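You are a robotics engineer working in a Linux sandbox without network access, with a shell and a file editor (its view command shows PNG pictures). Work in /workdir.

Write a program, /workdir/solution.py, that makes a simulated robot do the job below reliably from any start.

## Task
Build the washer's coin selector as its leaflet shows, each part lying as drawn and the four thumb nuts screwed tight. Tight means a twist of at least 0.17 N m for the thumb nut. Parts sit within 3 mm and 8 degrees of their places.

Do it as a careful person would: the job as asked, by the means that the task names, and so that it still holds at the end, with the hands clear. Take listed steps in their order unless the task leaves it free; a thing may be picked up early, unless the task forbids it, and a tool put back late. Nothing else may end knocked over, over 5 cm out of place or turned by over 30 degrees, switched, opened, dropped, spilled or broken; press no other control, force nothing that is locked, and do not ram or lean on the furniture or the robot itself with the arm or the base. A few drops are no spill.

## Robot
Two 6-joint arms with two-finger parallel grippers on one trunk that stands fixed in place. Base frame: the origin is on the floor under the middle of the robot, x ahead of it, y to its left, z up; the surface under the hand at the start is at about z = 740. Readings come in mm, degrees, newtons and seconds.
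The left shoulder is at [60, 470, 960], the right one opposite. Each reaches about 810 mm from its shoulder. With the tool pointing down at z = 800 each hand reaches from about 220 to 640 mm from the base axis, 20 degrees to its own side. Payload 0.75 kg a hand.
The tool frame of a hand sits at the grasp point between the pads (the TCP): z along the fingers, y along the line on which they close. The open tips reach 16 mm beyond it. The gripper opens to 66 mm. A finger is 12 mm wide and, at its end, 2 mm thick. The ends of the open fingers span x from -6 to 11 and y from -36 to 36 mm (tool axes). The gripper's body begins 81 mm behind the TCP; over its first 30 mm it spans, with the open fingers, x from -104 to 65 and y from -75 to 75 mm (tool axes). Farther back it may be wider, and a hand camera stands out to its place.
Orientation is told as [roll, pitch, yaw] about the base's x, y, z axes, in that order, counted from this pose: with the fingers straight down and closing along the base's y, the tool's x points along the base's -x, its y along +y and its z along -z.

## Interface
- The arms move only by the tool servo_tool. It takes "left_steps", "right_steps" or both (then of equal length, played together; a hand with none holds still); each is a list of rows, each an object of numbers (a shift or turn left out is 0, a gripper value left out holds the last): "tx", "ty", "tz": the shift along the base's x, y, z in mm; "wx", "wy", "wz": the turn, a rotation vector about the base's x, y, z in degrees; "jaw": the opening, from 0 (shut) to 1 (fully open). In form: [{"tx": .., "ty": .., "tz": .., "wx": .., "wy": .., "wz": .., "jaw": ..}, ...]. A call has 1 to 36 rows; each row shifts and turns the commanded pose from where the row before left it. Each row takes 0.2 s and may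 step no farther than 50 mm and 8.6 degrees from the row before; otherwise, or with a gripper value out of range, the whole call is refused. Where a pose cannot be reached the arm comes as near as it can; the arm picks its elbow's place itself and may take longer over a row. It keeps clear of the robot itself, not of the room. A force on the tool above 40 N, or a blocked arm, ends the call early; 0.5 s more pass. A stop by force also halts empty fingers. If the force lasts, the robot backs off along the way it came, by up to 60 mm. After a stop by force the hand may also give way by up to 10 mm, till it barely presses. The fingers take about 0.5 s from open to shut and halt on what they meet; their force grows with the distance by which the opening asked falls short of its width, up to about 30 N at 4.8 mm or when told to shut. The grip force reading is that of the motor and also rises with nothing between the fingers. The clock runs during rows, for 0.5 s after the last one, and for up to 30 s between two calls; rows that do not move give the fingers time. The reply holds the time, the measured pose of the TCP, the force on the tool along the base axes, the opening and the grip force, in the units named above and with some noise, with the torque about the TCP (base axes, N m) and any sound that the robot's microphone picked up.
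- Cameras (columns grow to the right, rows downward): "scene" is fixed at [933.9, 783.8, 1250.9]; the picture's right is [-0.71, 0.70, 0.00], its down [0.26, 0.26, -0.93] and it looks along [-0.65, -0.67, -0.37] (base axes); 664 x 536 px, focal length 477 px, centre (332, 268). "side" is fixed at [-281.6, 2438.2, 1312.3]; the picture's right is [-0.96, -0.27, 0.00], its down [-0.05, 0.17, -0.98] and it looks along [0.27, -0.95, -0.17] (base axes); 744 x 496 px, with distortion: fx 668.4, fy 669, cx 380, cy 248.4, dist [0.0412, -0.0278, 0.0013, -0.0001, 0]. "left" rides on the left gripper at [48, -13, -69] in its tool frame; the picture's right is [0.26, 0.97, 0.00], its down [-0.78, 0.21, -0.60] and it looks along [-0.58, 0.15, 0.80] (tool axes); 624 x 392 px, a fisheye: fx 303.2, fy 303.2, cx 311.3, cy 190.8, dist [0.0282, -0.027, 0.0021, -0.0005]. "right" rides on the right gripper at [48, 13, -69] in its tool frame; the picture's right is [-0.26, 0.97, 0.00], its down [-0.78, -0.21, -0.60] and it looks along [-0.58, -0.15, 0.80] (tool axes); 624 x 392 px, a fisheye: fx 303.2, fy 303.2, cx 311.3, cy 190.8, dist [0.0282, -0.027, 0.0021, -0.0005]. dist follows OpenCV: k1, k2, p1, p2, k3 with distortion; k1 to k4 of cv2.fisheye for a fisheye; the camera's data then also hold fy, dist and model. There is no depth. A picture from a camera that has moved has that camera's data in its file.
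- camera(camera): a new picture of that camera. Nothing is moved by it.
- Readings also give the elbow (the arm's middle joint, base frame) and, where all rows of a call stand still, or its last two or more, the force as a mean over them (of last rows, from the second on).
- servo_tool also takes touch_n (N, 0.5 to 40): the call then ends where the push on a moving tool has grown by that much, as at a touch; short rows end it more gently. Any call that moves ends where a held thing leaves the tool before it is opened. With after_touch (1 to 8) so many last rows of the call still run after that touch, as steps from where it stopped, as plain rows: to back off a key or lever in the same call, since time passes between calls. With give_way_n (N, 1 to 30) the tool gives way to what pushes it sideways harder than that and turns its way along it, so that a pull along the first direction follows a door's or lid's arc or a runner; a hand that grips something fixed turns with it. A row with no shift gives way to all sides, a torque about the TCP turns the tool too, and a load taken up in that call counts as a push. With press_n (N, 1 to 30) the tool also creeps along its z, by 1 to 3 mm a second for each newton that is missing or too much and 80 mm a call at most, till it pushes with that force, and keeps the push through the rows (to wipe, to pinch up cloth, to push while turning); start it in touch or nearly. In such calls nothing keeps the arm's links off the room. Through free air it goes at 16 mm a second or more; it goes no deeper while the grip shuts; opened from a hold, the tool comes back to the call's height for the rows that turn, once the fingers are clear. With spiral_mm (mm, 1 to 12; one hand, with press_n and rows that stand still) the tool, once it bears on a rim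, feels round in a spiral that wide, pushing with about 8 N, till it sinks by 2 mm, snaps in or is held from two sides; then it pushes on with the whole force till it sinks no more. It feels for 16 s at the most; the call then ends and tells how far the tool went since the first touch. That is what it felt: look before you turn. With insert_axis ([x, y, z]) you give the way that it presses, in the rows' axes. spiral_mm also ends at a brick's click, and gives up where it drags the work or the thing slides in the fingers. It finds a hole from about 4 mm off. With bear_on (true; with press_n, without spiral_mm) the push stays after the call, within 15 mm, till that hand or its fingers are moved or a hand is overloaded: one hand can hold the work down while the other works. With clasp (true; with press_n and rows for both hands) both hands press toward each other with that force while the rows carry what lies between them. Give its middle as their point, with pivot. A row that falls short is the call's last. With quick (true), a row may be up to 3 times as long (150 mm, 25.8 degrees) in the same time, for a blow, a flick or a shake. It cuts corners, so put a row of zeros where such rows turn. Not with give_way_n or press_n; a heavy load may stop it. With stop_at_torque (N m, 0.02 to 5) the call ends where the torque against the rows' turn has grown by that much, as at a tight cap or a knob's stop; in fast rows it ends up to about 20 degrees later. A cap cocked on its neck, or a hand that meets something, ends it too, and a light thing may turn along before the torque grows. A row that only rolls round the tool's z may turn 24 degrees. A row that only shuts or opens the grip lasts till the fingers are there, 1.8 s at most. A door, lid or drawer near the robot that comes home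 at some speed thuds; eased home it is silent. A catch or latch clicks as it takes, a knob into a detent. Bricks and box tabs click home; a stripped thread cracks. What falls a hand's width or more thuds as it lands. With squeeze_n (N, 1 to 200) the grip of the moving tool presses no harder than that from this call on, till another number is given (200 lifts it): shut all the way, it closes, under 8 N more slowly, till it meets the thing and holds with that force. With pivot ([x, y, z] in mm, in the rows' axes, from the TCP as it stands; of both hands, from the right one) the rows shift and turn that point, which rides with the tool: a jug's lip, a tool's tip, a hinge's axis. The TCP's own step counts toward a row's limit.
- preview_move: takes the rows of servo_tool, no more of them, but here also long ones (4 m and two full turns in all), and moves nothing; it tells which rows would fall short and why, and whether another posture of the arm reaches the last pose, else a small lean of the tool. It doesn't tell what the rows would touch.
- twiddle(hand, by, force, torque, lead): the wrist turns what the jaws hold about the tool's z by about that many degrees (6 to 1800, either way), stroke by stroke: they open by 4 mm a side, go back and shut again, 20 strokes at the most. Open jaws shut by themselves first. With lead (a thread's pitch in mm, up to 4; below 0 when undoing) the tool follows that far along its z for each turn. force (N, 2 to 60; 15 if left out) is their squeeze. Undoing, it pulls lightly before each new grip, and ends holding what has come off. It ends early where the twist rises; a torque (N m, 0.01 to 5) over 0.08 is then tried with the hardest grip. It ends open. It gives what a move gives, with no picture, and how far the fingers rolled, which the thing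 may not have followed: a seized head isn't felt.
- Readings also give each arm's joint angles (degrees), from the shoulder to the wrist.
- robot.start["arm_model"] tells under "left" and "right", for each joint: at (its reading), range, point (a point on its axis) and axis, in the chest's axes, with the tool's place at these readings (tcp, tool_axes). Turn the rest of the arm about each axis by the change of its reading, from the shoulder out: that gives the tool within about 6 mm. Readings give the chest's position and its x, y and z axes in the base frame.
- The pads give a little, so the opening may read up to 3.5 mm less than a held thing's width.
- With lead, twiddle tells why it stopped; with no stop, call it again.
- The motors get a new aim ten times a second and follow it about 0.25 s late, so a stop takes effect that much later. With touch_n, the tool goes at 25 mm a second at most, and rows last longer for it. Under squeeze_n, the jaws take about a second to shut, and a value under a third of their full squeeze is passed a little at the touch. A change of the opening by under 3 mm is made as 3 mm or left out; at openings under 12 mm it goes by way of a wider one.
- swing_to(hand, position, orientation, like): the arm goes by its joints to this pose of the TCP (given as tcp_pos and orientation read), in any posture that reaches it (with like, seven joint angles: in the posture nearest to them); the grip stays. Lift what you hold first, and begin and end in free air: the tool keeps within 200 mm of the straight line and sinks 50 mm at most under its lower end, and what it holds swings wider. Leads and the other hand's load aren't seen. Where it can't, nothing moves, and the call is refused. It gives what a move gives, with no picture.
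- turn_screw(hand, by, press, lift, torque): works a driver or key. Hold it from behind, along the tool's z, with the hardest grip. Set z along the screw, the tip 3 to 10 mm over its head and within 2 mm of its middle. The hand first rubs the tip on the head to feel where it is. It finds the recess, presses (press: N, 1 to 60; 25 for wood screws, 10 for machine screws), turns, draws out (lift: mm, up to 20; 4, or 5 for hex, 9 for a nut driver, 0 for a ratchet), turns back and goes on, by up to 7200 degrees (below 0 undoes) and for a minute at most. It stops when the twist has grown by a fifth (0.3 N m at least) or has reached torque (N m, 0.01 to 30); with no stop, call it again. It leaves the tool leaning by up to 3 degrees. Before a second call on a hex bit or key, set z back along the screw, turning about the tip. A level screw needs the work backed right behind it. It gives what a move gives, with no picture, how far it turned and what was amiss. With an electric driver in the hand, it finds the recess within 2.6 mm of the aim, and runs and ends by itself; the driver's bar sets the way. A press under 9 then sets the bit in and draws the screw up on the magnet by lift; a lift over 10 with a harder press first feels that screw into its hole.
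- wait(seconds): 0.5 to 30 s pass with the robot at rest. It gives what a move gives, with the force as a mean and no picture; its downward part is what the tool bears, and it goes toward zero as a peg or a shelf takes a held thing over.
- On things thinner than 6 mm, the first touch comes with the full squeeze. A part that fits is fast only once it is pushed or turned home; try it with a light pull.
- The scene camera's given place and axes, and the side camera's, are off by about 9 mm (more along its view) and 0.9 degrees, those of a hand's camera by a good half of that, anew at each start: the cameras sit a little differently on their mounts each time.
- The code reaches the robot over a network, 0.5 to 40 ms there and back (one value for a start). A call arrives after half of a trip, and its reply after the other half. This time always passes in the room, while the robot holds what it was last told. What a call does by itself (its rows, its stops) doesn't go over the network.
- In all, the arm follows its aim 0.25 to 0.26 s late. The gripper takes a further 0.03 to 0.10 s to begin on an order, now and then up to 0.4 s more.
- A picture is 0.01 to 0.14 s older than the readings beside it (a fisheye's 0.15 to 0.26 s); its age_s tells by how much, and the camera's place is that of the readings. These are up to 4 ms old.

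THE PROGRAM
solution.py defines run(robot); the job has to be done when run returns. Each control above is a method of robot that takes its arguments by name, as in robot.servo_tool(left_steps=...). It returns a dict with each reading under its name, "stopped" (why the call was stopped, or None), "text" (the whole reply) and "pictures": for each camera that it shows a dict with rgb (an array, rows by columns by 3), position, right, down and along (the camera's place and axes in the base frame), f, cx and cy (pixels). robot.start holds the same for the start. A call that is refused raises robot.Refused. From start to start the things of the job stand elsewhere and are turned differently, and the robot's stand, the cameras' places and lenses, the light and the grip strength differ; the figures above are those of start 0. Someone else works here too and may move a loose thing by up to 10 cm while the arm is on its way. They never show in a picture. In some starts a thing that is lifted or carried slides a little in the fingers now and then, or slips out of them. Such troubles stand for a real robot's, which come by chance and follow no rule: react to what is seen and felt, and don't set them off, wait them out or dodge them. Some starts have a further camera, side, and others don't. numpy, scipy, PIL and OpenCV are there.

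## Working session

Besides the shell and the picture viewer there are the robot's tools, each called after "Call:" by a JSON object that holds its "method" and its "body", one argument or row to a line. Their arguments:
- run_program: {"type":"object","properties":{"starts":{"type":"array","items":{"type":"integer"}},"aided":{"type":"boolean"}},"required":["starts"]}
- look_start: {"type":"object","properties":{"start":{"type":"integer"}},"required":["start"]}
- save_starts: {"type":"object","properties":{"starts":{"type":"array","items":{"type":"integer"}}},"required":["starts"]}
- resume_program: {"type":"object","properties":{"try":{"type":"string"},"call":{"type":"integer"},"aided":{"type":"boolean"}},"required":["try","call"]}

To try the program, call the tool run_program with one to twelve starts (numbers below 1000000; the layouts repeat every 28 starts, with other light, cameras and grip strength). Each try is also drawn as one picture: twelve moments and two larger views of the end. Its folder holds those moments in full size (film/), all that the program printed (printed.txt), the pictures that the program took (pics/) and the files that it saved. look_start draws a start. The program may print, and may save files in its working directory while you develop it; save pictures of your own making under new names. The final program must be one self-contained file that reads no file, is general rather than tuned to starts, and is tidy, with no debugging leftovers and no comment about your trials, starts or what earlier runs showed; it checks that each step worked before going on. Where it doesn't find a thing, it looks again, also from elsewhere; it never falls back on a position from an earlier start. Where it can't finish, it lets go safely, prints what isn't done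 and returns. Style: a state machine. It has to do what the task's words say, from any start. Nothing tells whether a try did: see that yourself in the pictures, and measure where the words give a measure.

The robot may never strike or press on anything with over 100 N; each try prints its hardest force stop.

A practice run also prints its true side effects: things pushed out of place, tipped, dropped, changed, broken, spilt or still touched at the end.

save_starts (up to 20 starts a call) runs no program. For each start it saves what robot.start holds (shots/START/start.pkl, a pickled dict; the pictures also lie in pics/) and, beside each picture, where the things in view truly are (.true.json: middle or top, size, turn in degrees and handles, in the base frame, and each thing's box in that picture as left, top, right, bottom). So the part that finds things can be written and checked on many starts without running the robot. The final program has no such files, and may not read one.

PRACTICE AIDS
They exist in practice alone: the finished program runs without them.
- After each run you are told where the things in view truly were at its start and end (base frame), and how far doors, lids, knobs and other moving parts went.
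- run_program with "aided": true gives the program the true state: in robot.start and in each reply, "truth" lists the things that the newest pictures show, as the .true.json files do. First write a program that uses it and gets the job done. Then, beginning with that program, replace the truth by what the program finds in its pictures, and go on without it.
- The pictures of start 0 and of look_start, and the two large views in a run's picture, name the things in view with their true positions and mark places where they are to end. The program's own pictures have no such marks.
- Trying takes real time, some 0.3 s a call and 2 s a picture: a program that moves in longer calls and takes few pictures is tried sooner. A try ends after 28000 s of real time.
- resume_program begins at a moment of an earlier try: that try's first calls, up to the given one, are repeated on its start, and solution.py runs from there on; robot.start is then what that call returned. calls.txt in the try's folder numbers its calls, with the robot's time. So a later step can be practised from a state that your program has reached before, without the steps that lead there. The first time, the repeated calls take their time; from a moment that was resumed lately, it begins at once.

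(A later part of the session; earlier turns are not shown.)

```bash
cd /workdir && cat src/e_calibration.py src/f_world.py
```

```text
# ------------------------------------------------------------------------------------------------ calibration

def find_mount(arm, pictures):
    """Finds where the camera sits against the open fingers, from the mean of pictures with various backgrounds."""
    opening = pictures[0].opening
    mean = Picture({**pictures[0].data, "rgb": np.mean([p.rgb for p in pictures], axis=0)}, arm.given_mount)
    shape = finger_edges(opening)
    points, pixels, normals, _ = mean.trace(shape, np.eye(4))
    cores = mean.project(np.array([3, opening / 2 + 3, -5]) * np.c_[np.ones(len(points)), np.sign(points[:, 1]), np.ones(len(points))])
    outward = 4 * normals * np.sign(((pixels - cores) * normals).sum(1, keepdims=True))
    steps = np.arange(-19.5, 20, 1.5)
    offsets = np.stack(np.meshgrid(steps[3:-3], steps[3:-3], steps), -1).reshape(-1, 3)
    tried = mean.project(points[None, ::2] + offsets[:, None])
    outer, inner = (np.log(mean.colours(tried + k * outward[::2]).max(-1) + 25) for k in (1, -1))
    best = offsets[np.clip(outer - inner, -0.7, 0.7).mean(1).argmax()]
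    fit = fit_pose(shape, [mean], pose(t=best), stiffness(0.35, 6), (8, 6, 4, 3, 2), np.eye(4))
    note("mount", arm.side, step_between(np.eye(4), fit.T), fit.score)  #D
    if fit.score > 0.7:
        arm.mount = inverse(fit.T) @ arm.given_mount
    return fit.score > 0.7


def level_grid(frame, us, vs):
    """Points of a frame's level plane, with rows along its first axis and columns along its second."""
    return carry(frame, np.stack(np.meshgrid(us, vs, [0], indexing="ij"), -1)[:, :, 0])


def top_view(picture, points):
    """The colours at a grid of points, and where the picture shows them."""
    pixels = picture.project(points)
    seen = picture.shows(points.reshape(-1, 3), pixels.reshape(-1, 2))
    return picture.colours(pixels), seen.reshape(points.shape[:2])


def greenness(rgb):
    return (rgb[..., 1] - rgb[..., 0]) / (rgb[..., 1] + rgb[..., 0] + 20)


def guess_plate(picture):
    """The pose of the grey, plate-sized patch in the green mat, with a score from 0 to 1."""
    steps = np.arange(-80, 81) * 4.0
    points = level_grid(pose(t=picture.onto(picture.centre + [0, -70], PLATE_TOP)), steps, steps)
    rgb, seen = top_view(picture, points)
    green = np.clip((greenness(rgb) - 0.02) / 0.06, 0, 1) * seen
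    grey = np.clip(3.5 - 10 * np.ptp(rgb, axis=2) / (rgb.max(2) + 20), 0, 1) * (1 - green) * seen
    best = (0.0, np.eye(4))
    grid = level_grid(np.eye(4), steps[45:-45], steps[45:-45])
    for turn in range(-110, -69, 5):
        outside = (np.abs(grid @ spin(turn * EZ))[..., :2] - [97, 67]).max(-1)
        inner, outer = (((outside > low) & (outside < low + 18)).astype(np.float32) for low in (-20, 2))
        shares = [cv2.filter2D(layer.astype(np.float32), -1, ring / ring.sum(), borderType=cv2.BORDER_CONSTANT)
                  for layer, ring in ((grey - green, inner), (green, outer))]
        score = np.minimum(*shares) + 0.5 * (shares[0] + shares[1])
        if score.max() / 2 > best[0]:
            best = (score.max() / 2, pose(spin(turn * EZ), points[np.unravel_index(score.argmax(), score.shape)]))
    return best


def search_plate(picture, guess, spread, tries):
    """Fits the plate from a rough guess, then from poses scattered round the best so far by `spread` mm."""
    random = np.random.default_rng(0)
    best = Fit(guess)
    for attempt in range(tries):
        scatter = random.normal(size=6) * spread * [0.3, 0.3, 0.3, 0.5, 0.5, 0.8] * (attempt > 0)
        start = picture.best_shift(PLATE, nudged(best.T if attempt % 2 else guess, scatter), int(2 * spread))[1]
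        fit = fit_pose(PLATE, [picture], start, stiffness(3, 10), (12, 8, 6, 4, 3, 2))
        best = fit if fit.score > best.score else best
        if best.score > 0.5 and attempt >= 2:
            break
    return best


class Calibration:
    """Learns the plate's pose, and how the true joints and fingers of both arms differ from their readings, from
    sightings of the plate."""

    ARM_SPREAD = [2.0] * 6 + [0.3] * 3 + [1.2] * 3
    NOISE = np.diag([0.08] * 3 + [0.25] * 3) ** 2

    def __init__(self, arms):
        self.arms, self.sightings, self.plate = arms, [], None
        self.counts = {arm.side: 0 for arm in arms}
        self.state, self.prior_state = np.zeros((2, 6 + 12 * len(arms)))
        self.information = self.prior = np.diag(np.array([0.05, 0.05, 20, 100, 100, 1.0] + self.ARM_SPREAD * len(arms)) ** -2)

    def loosen(self):
        """Allows for the plate having been pushed since it was last seen."""
        covariance = np.linalg.inv(self.information)
        covariance[2:5, 2:5] += np.diag([5.0, 20.0, 20.0]) ** 2
        self.sightings, self.prior_state, self.prior = [], self.state.copy(), np.linalg.inv(covariance)

    def add(self, picture, fit):
        if self.plate is None:
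            self.plate = self.first_plate = pose(spin(heading(fit.T[:, 0]) * EZ), [*fit.T[:2, 3], PLATE_TOP])
        self.sightings.append((picture.arm, picture.joints, inverse(picture.tool) @ fit.T,
                               np.linalg.inv(fit.covariance + self.NOISE)))
        self.counts[picture.arm.side] += 1
        for _ in range(3):
            self.improve()

    def improve(self):
        information, gradient = self.prior, self.prior @ (self.state - self.prior_state)
        for arm, joints, plate_in_tool, weight in self.sightings:
            flange, slopes = forward(arm.shoulder, joints + arm.offsets)
            seen = flange @ arm.flange @ plate_in_tool
            error = step_between(self.plate, seen)
            J, first = np.zeros((6, len(self.state))), 6 + 12 * self.arms.index(arm)
            J[:, :6] = -np.eye(6)
            J[:, first:first + 12] = lever(seen[:3, 3] - flange[:3, 3]) @ np.c_[slopes, np.kron(np.eye(2), flange[:3, :3])]
            if self.counts[arm.side] > 4 and len(self.sightings) > 1:
                weight = weight / (1 + error @ weight @ error / 30)
            information = information + J.T @ weight @ J
            gradient = gradient + J.T @ weight @ error
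        self.state, self.information = self.state - np.linalg.solve(information, gradient), information
        self.plate = nudged(self.first_plate, self.state[:6])
        for arm, values in zip(self.arms, self.state[6:].reshape(-1, 12)):
            arm.offsets, arm.flange = values[:6], nudged(np.eye(4), values[6:])


# ------------------------------------------------------------------------------------------------ what is where

class Thing:
    """A part at the pose T. `seat` is its pose on the plate once it has been fitted there."""

    def __init__(self, kind, T, score=0.0):
        self.kind, self.T, self.score, self.seat = kind, T, score, None
        self.is_tight = False


class Load:
    """A part in the fingers, at the pose T in the tool's frame. `anchor` is that pose as the grip left it."""

    def __init__(self, thing, grip, T):
        self.thing, self.grip, self.T, self.anchor = thing, grip, T, T

    @property
    def corners(self):
        return carry(self.T, self.thing.kind.shape.corners if self.thing.kind is not COVER else body_cloud(COVER)[::3])


@lru_cache(maxsize=None)
def cloud_of(shape_or_solid):
    """Points all over a shape, for finding how near the gripper comes to it."""
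    solids = getattr(shape_or_solid, "solids", [shape_or_solid])
    rims = [solid.edges[:, :3] for solid in solids]
    return np.vstack(rims + [(rim[::2] + solid.middle) / 2 + (rim[::2] - solid.middle) * EZ / 2 for rim, solid in zip(rims, solids)])


def sheet_cloud(width, depth, z):
    return np.stack(np.meshgrid(np.linspace(-width / 2, width / 2, 25), np.linspace(-depth / 2, depth / 2, 18), [z]), -1).reshape(-1, 3)


PLATE_CLOUD = np.vstack([cloud_of(solid) for solid in PLATE_SOLIDS])
COVER_SHEET = sheet_cloud(194, 134, -7.0)


def body_cloud(kind):
    return np.r_[cloud_of(kind.shape), COVER_SHEET] if kind is COVER else cloud_of(kind.shape)


@lru_cache(maxsize=None)
def mass_centre(kind):
    volumes = [ConvexHull(solid.corners).volume for solid in kind.shape.solids]
    return np.average([solid.corners.mean(0) for solid in kind.shape.solids], axis=0, weights=volumes)


def mass_height(kind, ups):
    """How high the centre of mass lies over a level floor when these directions of the part point up."""
    return (ups @ (mass_centre(kind) - kind.shape.corners).T).max(-1)


def same_rest(kind, a, b):
    if kind.is_round:
        return any(abs((twin[:3, :3] @ a)[2] - b[2]) < 0.3 for twin in kind.twins)
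    return any(angle(twin[:3, :3] @ a, b) < 20 for twin in kind.twins)


@lru_cache(maxsize=None)
def rests_of(kind):
    """The directions in the part that point up when it rests on a level floor, beginning with upright."""
    rests = [EZ]
    if kind in (COVER, ANVIL):
        return rests + [EY] * (kind is ANVIL)
    around = np.array([spin(EZ * turn) @ [0.1, 0, 1] for turn in range(0, 360, 30)])
    faces = -Solid(kind.shape.corners).planes[:, :3]
    for up in unit(faces[np.argsort(mass_height(kind, faces))]):
        stable = (mass_height(kind, unit(around @ aligning(EZ, up).T)) > mass_height(kind, up)).all()
        if stable and not any(same_rest(kind, up, rest) for rest in rests):
            rests.append(up)
    return rests


def attitudes(kind, up, step):
    """The different turns, about `step` degrees apart, of a part that rests with this direction up."""
    if kind.is_round and abs(up[2]) > 0.9:
        return [aligning(up, EZ)]
    twofold = any(angle(twin[:3, :3] @ up, up) < 1 or kind.is_round for twin in kind.twins[1:])
    span = 180 if twofold else 360
    return [spin(EZ * turn) @ aligning(up, EZ) for turn in np.linspace(0, span, round(span / step), endpoint=False)]


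def resting_height(kind, R, floor):
    return floor + (kind.half_height if kind is COVER else -(kind.shape.corners @ R[2]).min())


def nearest_twin(kind, T, like):
    """Among the poses in which the part looks as it does at T, the one that is turned most like `like`."""
    twins = [T @ twin for twin in kind.twins]
    if kind.is_round:
        twins = [pose(aligning(like[:3, 2], twin[:3, 2]) @ like[:3, :3], T[:3, 3]) for twin in twins]
    return min(twins, key=lambda twin: np.linalg.norm(step_between(like, twin)[:3]))


def pinched(kind, grip, T):
    """The part's pose in the tool's frame after the pads have squared and centred it, from the pose T before."""
    across, middle = T[:3, :3] @ grip.across, carry(T, grip.middle)
    by_flank = kind.is_round and abs(grip.across[2]) < 0.5
    R = aligning(T[:3, 2], T[:3, 2] * [1, 0, 1]) if by_flank else aligning(across, EY * np.sign(across[1]))
    return pose(R @ T[:3, :3], R @ (T[:3, 3] - middle) + middle * [1, 0, 1])


def settled(kind, T, floor):
    """The pose into which a part falls that is let go at T just over a level floor."""
    if kind.is_round:
        ups = [EZ, -EZ, unit(T[2, :3] * [1, 1, 0])]
    else:
        ups = [twin[:3, :3] @ up for up in rests_of(kind) for twin in kind.twins]
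    R = aligning(T[:3, :3] @ max(ups, key=lambda up: up @ T[2, :3]), EZ) @ T[:3, :3]
    return pose(R, [*T[:2, 3], resting_height(kind, R, floor)])


class World:
    def __init__(self, calibration):
        self.calibration, self.things = calibration, []
        self.mat, self.leaflet = None, None

    @property
    def plate(self):
        return self.calibration.plate

    def pose_of(self, thing):
        return thing.T if thing.seat is None else self.plate @ thing.seat

    def missing(self, kind):
        return len(kind.seats) - sum(thing.kind is kind for thing in self.things)

    def open_seats(self, kind):
        return [seat for seat in kind.seats if not any(thing.seat is seat for thing in self.things)]

    def loose(self, kind):
        return [thing for thing in self.things if thing.kind is kind and thing.seat is None]

    def explains(self, place):
        """Whether a known part lies at this place."""
        clouds = (carry(self.pose_of(thing), body_cloud(thing.kind)) for thing in self.things)
        return any(np.linalg.norm(cloud[:, :2] - place[:2], axis=1).min() < 10 for cloud in clouds)

    def mat_depth(self, points):
        """How far inside the mat's border the points lie."""
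        return (MAT_HALF - np.abs(carry(inverse(self.mat), points)[..., :2])).min(-1)

    def plate_depth(self, points):
        return (np.array([97, 67]) - np.abs(carry(inverse(self.plate), points)[..., :2])).min(-1)

    def outward(self, point):
        """The level direction in which the mat's nearest border is crossed."""
        uv = carry(inverse(self.mat), point)[:2]
        axis = np.argmin(MAT_HALF - np.abs(uv))
        return self.mat[:3, axis] * np.sign(uv[axis])

    def floor(self, points, margin=0.0):
        return np.where(self.plate_depth(points) > -margin, PLATE_TOP, np.where(self.mat_depth(points) > -margin, MAT, TABLE))

    def walls(self):
        """The tall things behind the mat, as (shape, pose)."""
        return [(BASKET, self.mat)] + ([] if self.leaflet is None else [(LEAFLET, self.leaflet)])

    def wall_gap(self, points):
        return min(shape.distance(carry(inverse(T), points)).min() for shape, T in self.walls())

    def cloud(self, without=None):
        """Points on everything low."""
        parts = [carry(self.plate, PLATE_CLOUD), carry(self.mat, cloud_of(BATTENS))]
        parts += [carry(self.pose_of(thing), body_cloud(thing.kind)) for thing in self.things if thing is not without]
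        return np.vstack(parts)

    def blockers(self, without=None):
        """The mat and the fitted parts, which may hide things, as Picture takes them."""
        fitted = [thing for thing in self.things if thing.seat is not None and thing is not without]
        return [(MAT_SLAB, self.mat, 0.0)] * (self.mat is not None) + [(thing.kind.shape, self.pose_of(thing), 0.6) for thing in fitted]
```

```bash
cd /workdir && cat src/g_plans.py
```

```text
# ------------------------------------------------------------------------------------------------ choosing a hold

PAD = np.array([3.3, 0.0, 13.0])
HOVER = 40.0
NO_WAY = 1e3


def lean_of(tools):
    return np.degrees(np.arccos(np.clip(-tools[..., 2, 2], -1, 1)))


def strain(arm, tools, rises=(0.0, 55.0)):
    """For a stack of tool poses: a cost that grows as the arm nears its limits there or straight above."""
    cost = 0.0
    for rise in rises:
        raised = tools.copy()
        raised[..., 2, 3] += rise
        _, dip, bend, roll, pitch, twist = np.moveaxis(arm.joints_for(raised), -1, 0)
        for margin, comfortable in ((-10.5 - dip, 6), (dip + 135, 10), (bend - 18, 18), (150 - bend, 10), (pitch - 17, 12),
                                    (120 - pitch, 8), (110 - np.abs(roll), 40), (168 - np.abs(twist), 15)):
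            cost = cost + np.where(margin < 0, NO_WAY, 1.5 * np.clip(1 - margin / comfortable, 0, 1) ** 2)
    return cost


def viewpoint(arm, target, distance, turn=0.0, least_lean=-15):
    """The most upright pose that the arm takes with ease in which the target lies `distance` beyond its TCP."""
    facing = spin(EZ * heading(target - arm.shoulder))
    turns = [facing @ spin(-EY * lean) @ spin(EZ * turn) @ TOOL_DOWN for lean in range(least_lean, 66, 5)]
    tools = np.array([pose(R, target - R @ [-12, 0, distance]) for R in turns])
    return tools[np.argmin(strain(arm, tools, [0.0]) + 0.1 * np.arange(len(tools)))]


def way_up(tool):
    """The steepest way along which open fingers leave a part without sweeping sideways."""
    return unit(EZ - tool[:3, 1] * tool[2, 1])


def gripper_points(opening):
    return np.r_[fingers(round(opening)).corners, CAMERA_BODY.corners, GRIPPER_SKIN]


def room(world, tool, opening, cloud):
    """How near the gripper comes to the cloud, the floor or the walls; its body and camera count as wider."""
    hand = fingers(round(opening))
    local = carry(inverse(tool), cloud)
    corners, body = carry(tool, hand.corners), carry(tool, np.r_[CAMERA_BODY.corners, GRIPPER_SKIN])
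    gaps = [(corners[:, 2] - world.floor(corners, 3)).min() + 1, (body[:, 2] - world.floor(body, 25)).min() - 4,
            world.wall_gap(corners), world.wall_gap(body) - 3]
    if len(local):
        gaps += [hand.distance(local).min(), GRIPPER_BODY.distance(local).min() - 3, CAMERA_BODY.distance(local).min() - 3]
    return float(min(gaps))


def crowding(gap):
    return NO_WAY if gap < 0.5 else 6 * max(0.0, 1 - gap / 4) ** 2


class Hold:
    """A grip with the tool's pose in the part's frame."""

    def __init__(self, grip, tool, cost=0.0):
        self.grip, self.tool, self.cost = grip, tool, cost

    def fits(self, kind):
        """Whether the fingers can shut on the grip without meeting the rest of the part first."""
        return fingers(round(self.grip.width + 2)).distance(carry(inverse(self.tool), body_cloud(kind))).min() > 0.4


def holds_of(kind, T):
    """The ways to hold a part that lies at T: each level grip, from both sides, with several leans and depths."""
    holds, up = [], T[2, :3]
    for grip in kind.grips:
        if abs(grip.across @ up) > 0.6:
            continue
        down = unit(grip.across * (grip.across @ up) - up)
        for across in (grip.across, -grip.across):
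            for lean in range(-45, 46, 5):
                z = spin(across * lean) @ down
                R = np.c_[np.cross(across, z), across, z]
                for lift, cost in ((0.0, 0.0), (2.0, 0.4), (4.0, 1.5)):
                    holds.append(Hold(grip, pose(R, grip.middle - lift * down - R @ PAD), cost + grip.cost))
    return holds


def spins_of(kind, T):
    """T, and for a round part the poses that look the same."""
    return [T @ pose(spin(EZ * turn)) for turn in range(0, 360, 15)] if kind.is_round else [T]


def squared(kind, T):
    """T, with a round part that lies on its side turned until its x axis is level."""
    if kind.is_round and abs(T[2, 2]) < 0.75:
        x = unit(np.cross(T[:3, 2], EZ))
        return pose(np.c_[x, np.cross(T[:3, 2], x), T[:3, 2]], T[:3, 3])
    return T


def swung(poses, vectors, pivots):
    """A stack of poses, each turned by its rotation vector about its pivot."""
    R = Rotation.from_rotvec(vectors.reshape(-1, 3), degrees=True).as_matrix().reshape(vectors.shape + (3,))
    result = poses.copy()
    result[..., :3, :3] = R @ poses[..., :3, :3]
    result[..., :3, 3] = np.einsum("...ij,...j->...i", R, poses[..., :3, 3] - pivots) + pivots
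    return result


class Stance:
    """One end of a move: the tool's pose, and the opening with which the fingers come or go."""

    def __init__(self, tool, opening, cost):
        self.tool, self.opening, self.cost = tool, opening, cost


class Site:
    """One end of a move: for each hold, the tool poses that serve there and what they cost."""

    def __init__(self, world, arm, thing, holds, tools, costs, gaps):
        self.world, self.holds, self.gaps = world, holds, gaps
        self.tools = tools.reshape(len(holds), -1, 4, 4)
        self.costs = np.broadcast_to(costs, tools.shape[:-2]).reshape(len(holds), -1).astype(float)
        self.costs[self.tools[..., 2, 2] > -0.5] = NO_WAY
        useful = self.costs < NO_WAY
        self.costs[useful] += strain(arm, self.tools[useful]) + (lean_of(self.tools[useful]) / 22) ** 2
        self.least = self.costs.min(1)
        self.cloud = world.cloud(without=thing)

    def best(self, index, ceiling):
        """The cheapest stance for a hold once the room round the gripper is counted, if it costs under ceiling."""
        found = None
        for variant in np.argsort(self.costs[index])[:12]:
            cost, tool = self.costs[index, variant], self.tools[index, variant]
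            for extra, gap in enumerate(self.gaps):
                if cost + 0.7 * extra >= ceiling:
                    break
                opening = min(self.holds[index].grip.width + gap, FULL_OPENING)
                near = self.cloud[np.abs(self.cloud[:, :2] - tool[:2, 3]).max(1) < (190 if lean_of(tool) > 25 else 70)]
                total = cost + 0.7 * extra + crowding(room(self.world, tool, opening, near))
                if total < ceiling:
                    found, ceiling = Stance(tool, opening, total), total
        return found


def tools_for(holds, poses):
    return np.array(poses)[None] @ np.array([hold.tool for hold in holds])[:, None]


def pick_site(world, arm, thing, holds, T):
    """The tool may come a little askew, since the pads square the part as they shut."""
    tools = tools_for(holds, spins_of(thing.kind, T) if abs(T[2, 2]) >= 0.75 else [T])
    tips = np.array([0] if thing.kind.is_round else [0, -4, 4, -8, 8, -12, 12])
    pads, axes = tools[..., :3, 3] + tools[..., :3, :3] @ PAD, unit(np.cross(tools[..., :3, 1], EZ))
    tools = np.stack([swung(tools, axes * tip, pads) for tip in tips], 2)
    return Site(world, arm, thing, holds, tools, 0.4 * np.abs(tips), (18, 13, 9))


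def seat_site(world, arm, thing, holds, seat):
    kind = thing.kind
    poses = [T for twin in kind.twins for T in spins_of(kind, world.plate @ seat @ twin)]
    return Site(world, arm, thing, holds, tools_for(holds, poses), 0.0, (8, 5))


def floor_site(world, arm, thing, holds, poses, costs):
    """The part may be let go aslant, if that leaves the tool more upright and the part falls into its rest."""
    kind, poses = thing.kind, np.array(poses)
    tools = tools_for(holds, poses)
    axes = unit(np.cross(tools[..., :3, 2], -EZ))
    slants = [0, 12, 24, 31, 38] if lean_of(tools).min() > 0 and kind is not COVER else [0]
    all_tools, all_costs = [], []
    for slant in slants:
        ups = [np.einsum("pji,hpj->hpi", poses[:, :3, :3], EZ * np.cos(a) - np.cross(axes, EZ) * np.sin(a))
               for a in np.radians([slant, slant + 7, slant + 9])]
        heights = [mass_height(kind, up) for up in ups]
        slanted = swung(tools, axes * slant, carry_each(poses, mass_centre(kind)))
        slanted[..., 2, 3] += heights[0] - mass_height(kind, poses[:, 2, :3])
        all_tools.append(slanted)
        all_costs.append(costs + 0.7 * (slant / 12) ** 2 + NO_WAY * (slant > 0) * (heights[2] < heights[1]))
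    return Site(world, arm, thing, holds, np.stack(all_tools, 2), np.stack(all_costs, 2), (8, 5))


def carry_each(poses, point):
    return poses[..., :3, :3] @ point + poses[..., :3, 3]


class Move:
    def __init__(self, arm, hold, pick, place, to_seat):
        self.arm, self.hold, self.pick, self.place, self.to_seat = arm, hold, pick, place, to_seat
        self.cost = hold.cost + pick.cost + place.cost


def cheapest_move(world, arms, thing, place_site, to_seat, ceiling):
    """The cheapest way to take the thing from where it lies to place_site(arm, holds), or None."""
    T = squared(thing.kind, thing.T)
    holds, best = holds_of(thing.kind, T), None
    for arm in arms if holds else []:
        source = pick_site(world, arm, thing, holds, T)
        if source.least.min() >= ceiling:
            continue
        target = place_site(arm, holds)
        least = source.least + target.least + [hold.cost for hold in holds]
        for index in np.argsort(least)[:150]:
            hold = holds[index]
            if least[index] >= ceiling:
                break
            pick = hold.fits(thing.kind) and source.best(index, ceiling - hold.cost - target.least[index])
            place = pick and target.best(index, ceiling - hold.cost - pick.cost)
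            if place:
                best = Move(arm, hold, pick, place, to_seat)
                ceiling = best.cost
    return best


def free_spots(world, arms, thing):
    """Clear places on the mat for setting a part down: two that both arms reach, and two that suit each arm."""
    kind = thing.kind
    points = level_grid(world.mat, np.arange(-420, 421, 10), np.arange(-145, 141, 10)).reshape(-1, 3)
    cloud = world.cloud(without=thing)[:, :2]
    if kind is COVER:
        clear = cKDTree(cloud / [67, 97]).query(points[:, :2] / [67, 97], p=np.inf)[0] * 67 - 60
    else:
        clear = np.minimum(cKDTree(cloud).query(points[:, :2])[0], world.mat_depth(points) + 8) - kind.shape.reach
    cramped = np.where(clear < 12, NO_WAY, 6 * np.clip(1 - clear / 60, 0, 1) ** 2)
    reaches = np.array([np.linalg.norm((points - arm.shoulder)[:, :2], axis=1) for arm in arms])
    spots = []
    for cost in [np.clip(reaches.max(0) - 560, 0, None) / 25, *(np.abs(reaches - 380) / 60)]:
        cost = cost + cramped
        for _ in range(2):
            if cost.min() < NO_WAY:
                spots.append(points[cost.argmin()])
                cost = cost + NO_WAY * (np.linalg.norm(points - spots[-1], axis=1) < 70)
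    return spots


def onward_costs(world, arms, thing, poses, seat):
    """For upright poses of the part on the mat: what it costs to take it from each to its seat."""
    holds, costs = holds_of(thing.kind, poses[0]), np.full(len(poses), 25.0)
    for arm in arms:
        target = seat_site(world, arm, thing, holds, seat)
        least = target.least + [hold.cost for hold in holds]
        for index in np.argsort(least)[:40]:
            place = least[index] < 25 and holds[index].fits(thing.kind) and target.best(index, 25)
            if place:
                tools = tools_for([holds[index]], [T for upright in poses for T in spins_of(thing.kind, upright)])[0]
                picks = (strain(arm, tools) + (lean_of(tools) / 22) ** 2).reshape(len(poses), -1).min(1)
                costs = np.minimum(costs, picks + place.cost + holds[index].cost)
    return costs


def resting_places(world, arms, thing, seat):
    """Poses in which the part may be set down on its way to the seat, and what the rest of the way costs from each."""
    kind, spots = thing.kind, free_spots(world, arms, thing)
    turns = (0, 180) if kind is COVER else range(0, 360, 30)

    def laid(up):
        return [pose(R, [*spot[:2], resting_height(kind, R, MAT)])
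                for spot in spots for R in (spin(EZ * (turn + heading(world.mat[:, 0]))) @ aligning(up, EZ) for turn in turns)]

    if not spots:
        return [], []
    upright = laid(EZ)
    onward = onward_costs(world, arms, thing, upright, seat)
    flips = [twin for twin in kind.twins if twin[2, 2] < 0][:1]
    poses = upright + [T @ flip for flip in flips for T in upright]
    costs = list(onward) * (1 + len(flips))
    if max((twin[:3, :3] @ thing.T[2, :3])[2] for twin in kind.twins) < 0.75:
        lies = squared(kind, thing.T)[2, :3]
        ups = [lies] if kind.is_round and abs(lies[2]) < 0.75 else \
            [EY, -EY] if kind.is_round else [twin[:3, :3] @ up for up in rests_of(kind)[1:] for twin in kind.twins]
        for up in ups:
            if abs(up[2]) < 0.5 and mass_height(kind, up) < 13:
                poses += laid(up)
                costs += [onward.min() + 14] * len(upright)
    return poses, np.array(costs)


def plan_move(world, arms, thing, seat, relay_cost=5.0):
    """The next move of the thing: to its seat, or onto the mat where it then lies better. None if there is no way."""
    direct = None
    if abs(thing.T[2, 2]) > 0.993 and (thing.T[2, 2] > 0 or any(twin[2, 2] < 0 for twin in thing.kind.twins)):
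        direct = cheapest_move(world, arms, thing, lambda arm, holds: seat_site(world, arm, thing, holds, seat), True, 40)
    if direct and direct.cost < relay_cost + 2:
        return direct
    poses, costs = resting_places(world, arms, thing, seat)
    if not poses:
        return direct
    return cheapest_move(world, arms, thing, lambda arm, holds: floor_site(world, arm, thing, holds, poses, costs + relay_cost),
                         False, direct.cost if direct else 120) or direct


class Stroke:
    """A way to turn a nut: the arm, its tool's first pose in the plate's frame, and how far it turns from there."""

    OPENING = 42.0

    def __init__(self, arm, tool, span):
        self.arm, self.tool, self.span = arm, tool, span


def plan_stroke(world, arms, nut):
    """The longest stroke round a nut on its stud, or None. Far from the shoulder, the tool leans all along it."""
    middle, cloud = carry(world.pose_of(nut), NUT.grips[0].middle), world.cloud(without=nut)
    strokes = []
    for arm in arms:
        for lean in (0, 12, 18, 24, 30, 35):
            turns = [spin(EZ * (heading(middle - arm.shoulder) + turn)) @ spin(-EY * lean) @ TOOL_DOWN for turn in range(144, -145, -8)]
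            tools = np.array([pose(R, middle - R @ PAD) for R in turns])
            easy = strain(arm, tools, (0.0, 35.0)) < 4.5
            easy[easy] = [room(world, tool, Stroke.OPENING, cloud) > 2.5 for tool in tools[easy]]
            runs = [np.r_[easy[first:], False].argmin() for first in range(len(tools))]
            if max(runs) > 3:
                strokes.append(Stroke(arm, inverse(world.plate) @ tools[np.argmax(runs)], 8 * (max(runs) - 1)))
    return max(strokes, key=lambda stroke: stroke.span - lean_of(stroke.tool), default=None)


def pairings(world, arms, kind):
    """Pairs of a loose part and an open seat, beginning with those that share out the parts best."""
    things, seats = world.loose(kind), world.open_seats(kind)

    def stretch(arm, T):
        return max(0.0, np.linalg.norm((T[:3, 3] - arm.shoulder)[:2]) - 500) ** 2

    costs = np.array([[min(stretch(arm, thing.T) + stretch(arm, world.plate @ seat) for arm in arms) for seat in seats]
                      for thing in things]).reshape(len(things), len(seats))
    best = list(zip(*linear_sum_assignment(costs)))
    return [(things[i], seats[j]) for i, j in sorted(np.ndindex(costs.shape), key=lambda pair: (pair not in best, costs[pair]))]
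```

```bash
cd /workdir && cat src/h_finding.py
```

```text
# ------------------------------------------------------------------------------------------------ finding things

def green_picture(picture):
    """The picture with nothing in it but the borders of green areas."""
    green = np.clip(greenness(picture.smooth) / 0.08, -1, 1)[..., None] * np.full(3, 60.0) + 128
    return Picture({**picture.data, "rgb": green}, picture.camera, picture.blockers)


def find_mat(pictures):
    """The mat's pose from pictures that show all of it, or None."""
    points = level_grid(pose(t=(0, 0, MAT)), np.arange(100, 900, 5.0), np.arange(-850, 850, 5.0))
    votes = np.zeros(points.shape[:2])
    for picture in pictures:
        rgb, seen = top_view(picture, points)
        votes += np.sign(greenness(rgb) - 0.02) * seen / np.linalg.norm(points - picture.eye, axis=2) ** 4
    _, labels, stats, _ = cv2.connectedComponentsWithStats(cv2.morphologyEx(np.uint8(votes > 0), cv2.MORPH_OPEN, np.ones((5, 5))))
    if len(stats) < 2:
        return None
    patch = points[labels == 1 + stats[1:, cv2.CC_STAT_AREA].argmax()]
    centre, sides, turn = cv2.minAreaRect(patch[:, :2].astype(np.float32))
    turn = (turn + 90 * (sides[1] > sides[0])) % 180 - 180
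    fit = fit_pose(MAT_GREEN, [green_picture(picture) for picture in pictures], pose(spin(turn * EZ), (*centre, MAT)),
                   stiffness([0.02, 0.02, 2], [10, 10, 0.1]), (16, 10, 6, 4))
    note("mat", sides, fit.score, fit.T[:3, 3], heading(fit.T[:, 0]))  #D
    return fit.T if np.abs(np.sort(sides)[::-1] - 2 * MAT_HALF).max() < 60 else None


def find_leaflet(mat, pictures):
    """The pose of the leaflet on its easel behind the mat, or None."""
    guesses = [mat @ pose(spin(turn * EZ) @ spin(LEAFLET_SLOPE * EX), (u, 235, -7))
               for u in range(-200, 201, 40) for turn in (-5, 0, 5)]
    prior = stiffness([0.1, 0.1, 4], [20, 20, 0.5])
    best = max((fit_pose(LEAFLET, pictures, guess, prior, (28, 16, 8, 4, 2)) for guess in guesses), key=lambda fit: fit.score)
    note("leaflet", best.score, (inverse(mat) @ best.T)[:3, 3], heading((inverse(mat) @ best.T)[:, 0]))  #D
    return best.T if best.score > 0.25 else None


CELL = 1.5
BENCH_US, BENCH_VS = np.arange(-560, 560, CELL), np.arange(-203, 275, CELL)


def colour_gap(rgb, ground):
    """How much colours differ from a ground colour, in hue and in brightness; 1 is a clear difference."""
    ratio = np.log((rgb + 25) / (ground + 25.0))
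    light = ratio.mean(-1, keepdims=True)
    return np.linalg.norm(ratio - light, axis=-1) / 0.12, np.abs(light[..., 0]) / 0.35


def oddness(rgb, on_green):
    """From 0 to 1: how much each colour of a top view differs from its surroundings, unless it runs on in a line."""
    image = np.uint8(np.clip(rgb, 0, 255))
    grounds = [cv2.medianBlur(image, 35)]
    for axis in (0, 1):
        index = np.clip(np.arange(0, image.shape[axis], 3) + np.arange(-56, 57, 7)[:, None], 0, image.shape[axis] - 1)
        grounds.append(cv2.resize(np.median(np.take(image, index, axis), axis), image.shape[1::-1]))
    odd = np.min([np.hypot(*colour_gap(rgb, ground)) for ground in grounds], axis=0)
    if on_green.sum() > 2000:
        unlike_mat = 1.3 * colour_gap(rgb, np.median(rgb[on_green], axis=0))[0]
        odd = np.where(on_green, np.maximum(np.minimum(odd, unlike_mat), np.minimum(unlike_mat, 1 - greenness(rgb) / 0.04)), odd)
    return odd ** 4 / (1 + odd ** 4)


def odd_map(world, pictures):
    """The bench's grid of points, and how odd they look in the pictures that show them best."""
    points = level_grid(shifted(world.mat, 3 * EZ), BENCH_US, BENCH_VS)
    green = world.mat_depth(points) > 10
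    total, weights = np.zeros(green.shape), np.full(green.shape, 1e-9)
    fixed = [(shape, T, 3.0) for shape, T in world.walls()] + [(BATTENS, world.mat, 3.0), (PLATE_BLOCK, world.plate, 4.0)]
    for picture in pictures:
        foot = carry(inverse(world.mat), picture.eye)
        window = np.ix_(np.abs(BENCH_US - foot[0]) < 240, np.abs(BENCH_VS - foot[1]) < 280)
        blockers, picture.blockers = picture.blockers, picture.blockers + fixed
        rgb, seen = top_view(picture, points[window])
        picture.blockers = blockers
        weight = seen * (200 / np.linalg.norm(points[window] - picture.eye, axis=2)) ** 8
        total[window] += oddness(rgb, seen & green[window]) * weight
        weights[window] += weight
    return points, total / weights * (weights > 0.003)


def odd_places(points, odd):
    """The middles of the odd patches, the oddest first."""
    solid = cv2.morphologyEx(cv2.GaussianBlur(odd, (0, 0), 1.5), cv2.MORPH_OPEN, np.ones((4, 4)))
    places = []
    while solid.max() > 0.22 and len(places) < 60:
        peak = np.unravel_index(solid.argmax(), solid.shape)
        labels = cv2.connectedComponents(np.uint8(solid > 0.5 * solid[peak]))[1]
        patch = (labels == labels[peak]) & (np.linalg.norm(points - points[peak], axis=2) < 70)
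        places.append(points[patch].mean(0))
        solid[cv2.dilate(np.uint8(patch), np.ones((7, 7))) > 0] = 0
    return places


def along_ray(picture, T, z):
    """T, slid along the camera's line of sight to the height z."""
    way = T[:3, 3] - picture.eye
    return pose(T[:3, :3], picture.eye + way * (z - picture.eye[2]) / way[2])


def supports(world, kind, place, upright):
    """The floors that a part at this place may rest on, each with the tilt that the mat's edge may give it."""
    if kind is COVER:
        return [(MAT + 14, np.eye(3))]
    depth, hinge_line = world.mat_depth(place), np.cross(EZ, world.outward(place))
    found = [(MAT, np.eye(3))] * int(depth > -9) + [(TABLE, np.eye(3))] * int(depth < 3)
    if upright and -kind.shape.reach - 3 < depth < 8:
        found += [(TABLE, spin(hinge_line * tilt)) for tilt in (16, 30)]
    return found


def candidates(world, kind, picture, place, span_mm, rests):
    """Poses of a part of this kind near the place that match the picture, the best first, as (score, pose)."""
    span = int(span_mm * picture.focal[0] / np.linalg.norm(place - picture.eye))
    found = []
    for up in rests:
        for floor, tilt in supports(world, kind, place, up[2] > 0.99):
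            for R in attitudes(kind, up, min(15, 190 / kind.shape.reach)):
                z = resting_height(kind, tilt @ R, floor)
                score, T = picture.best_shift(kind.shape, along_ray(picture, pose(tilt @ R, place), z), span)
                found.append((score, along_ray(picture, T, z)))
    return sorted(found, key=lambda entry: -entry[0])


def lying_prior(world, kind, T):
    """How far a part's pose may be from one that is guessed from its support."""
    if abs(world.mat_depth(T[:3, 3]) + kind.shape.reach / 2) < kind.shape.reach / 2 + 8:
        return stiffness([5, 5, 8], [10, 10, 2])
    return stiffness([0.6, 0.6, 8], [10, 10, 1.2])


def refit(world, kind, picture, T, span_mm):
    """Fits the part to a picture, from a pose that may be off sideways by span_mm."""
    span = int(span_mm * picture.focal[0] / np.linalg.norm(T[:3, 3] - picture.eye))
    T = along_ray(picture, picture.best_shift(kind.shape, T, span)[1], T[2, 3])
    return fit_pose(kind.shape, [picture], T, lying_prior(world, kind, T), (4, 3, 2))


def best_views(pictures, place, count):
    """The pictures that show the place and its surroundings from nearest."""
    around = place + np.array([[0, 0, 0], [14, 0, 0], [-14, 0, 0], [0, 14, 0], [0, -14, 0]])
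    clear = [picture for picture in pictures if picture.shows(around).all()]
    return sorted(clear, key=lambda picture: np.linalg.norm(picture.eye - place))[:count]


def tinted(tint, colours):
    """The share of the colours that have the tint. Those that glare may have paled count less."""
    hsv = cv2.cvtColor(np.float32(colours).reshape(1, -1, 3) / 255, cv2.COLOR_RGB2HSV)[0]
    hsv[:, 0] = (hsv[:, 0] + 90) % 360 - 90
    low, high = np.array(tint).T
    within = (hsv >= low) & (hsv <= high + 0.01)
    paled = (hsv[:, 2] > 0.6) & (hsv[:, 1] < 0.5) & (within[:, 0] | (hsv[:, 1] < 0.13) | (hsv[:, 2] > 0.97))
    return float(np.maximum(within.all(1), 0.45 * paled).mean())


def likeness(kind, picture, fit):
    """From 0 to 1: how much what the picture shows at the fitted pose looks like such a part."""
    inner = carry(fit.T, np.vstack([(cloud_of(solid)[::3] - solid.middle) * 0.7 + solid.middle for solid in kind.shape.solids]))
    inner = inner[picture.shows(inner)]
    if len(inner) < 5:
        return 0.0
    share = tinted(kind.tint, picture.colours(picture.project(inner)))
    if kind is SWITCH:
        button = picture.project(carry(fit.T, (cloud_of(kind.shape.solids[1]) - [-8, 8, 0]) * 0.6 + [-8, 8.5, 0]))
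        share = min(share, 0.45) + min(tinted(RED, picture.colours(button)), 0.3) / 2
    return (fit.score + fit.weakest) / 2 * min(1.0, 0.4 + share)


def recognise(world, kind, views, place, span_mm=14):
    """The likeliest part of this kind near the place."""
    def best_among(rests):
        best = Thing(kind, pose(t=place))
        for _, T in candidates(world, kind, views[0], place, span_mm, rests)[:4]:
            fit = refit(world, kind, views[0], T, 1)
            score = likeness(kind, views[0], fit)
            best = Thing(kind, fit.T, score) if score > best.score else best
        others = [likeness(kind, view, refit(world, kind, view, best.T, 8)) for view in views[1:]]
        best.score = np.mean(sorted([best.score, *others])[-2:])
        return best

    upright = best_among([EZ])
    tipped = [up for up in rests_of(kind)[1:] if mass_height(kind, up) < 12.5]
    if not tipped or upright.score > 0.62 and world.mat_depth(place) > 10:
        return upright
    other = best_among(tipped)
    other.score -= 0.06
    return max(upright, other, key=lambda thing: thing.score)


def overlap(world, a, b, gap=0.0):
    """Whether two parts come nearer to each other than the gap."""
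    A, B = world.pose_of(a), world.pose_of(b)
    return np.linalg.norm(A[:3, 3] - B[:3, 3]) < a.kind.shape.reach + b.kind.shape.reach + gap and \
        a.kind.shape.distance(carry(inverse(A) @ B, cloud_of(b.kind.shape))).min() < gap


def take_stock(world, pictures, near=None):
    """Adds the missing parts that the pictures show to the world. Returns the finds that are too doubtful for that."""
    def accept(things, least):
        for thing in sorted(things, key=lambda thing: -thing.score):
            if thing.score > least and world.missing(thing.kind) and not any(overlap(world, thing, other, -1.0) for other in world.things):
                world.things.append(thing)
                note("  found", thing.kind.name, thing.score, thing.T[:3, 3], "tilt", angle(thing.T[:3, 2], EZ))  #D

    places = [place for place in odd_places(*odd_map(world, pictures)) if world.wall_gap(place) > 4]
    if near is not None:
        places = [place for place in places if 8 < np.linalg.norm(place - near) < 40] + [near]
    finds, disc = [], level_grid(np.eye(4), *[np.arange(-10, 11, 2.0)] * 2)
    for place in places:
        views = best_views(pictures, place, 3)
        if views and not world.explains(place):
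            kinds = [kind for kind in KINDS if world.missing(kind)
                     and max(tinted(kind.tint, view.colours(view.project(place + disc))) for view in views) > 0.12]
            things = [recognise(world, kind, views, place) for kind in kinds]
            accept(things, 0.66)
            finds += things
    accept(finds, 0.53 if near is None else 0.47)
    return [thing for thing in finds if thing.score > 0.25 and thing not in world.things]
```

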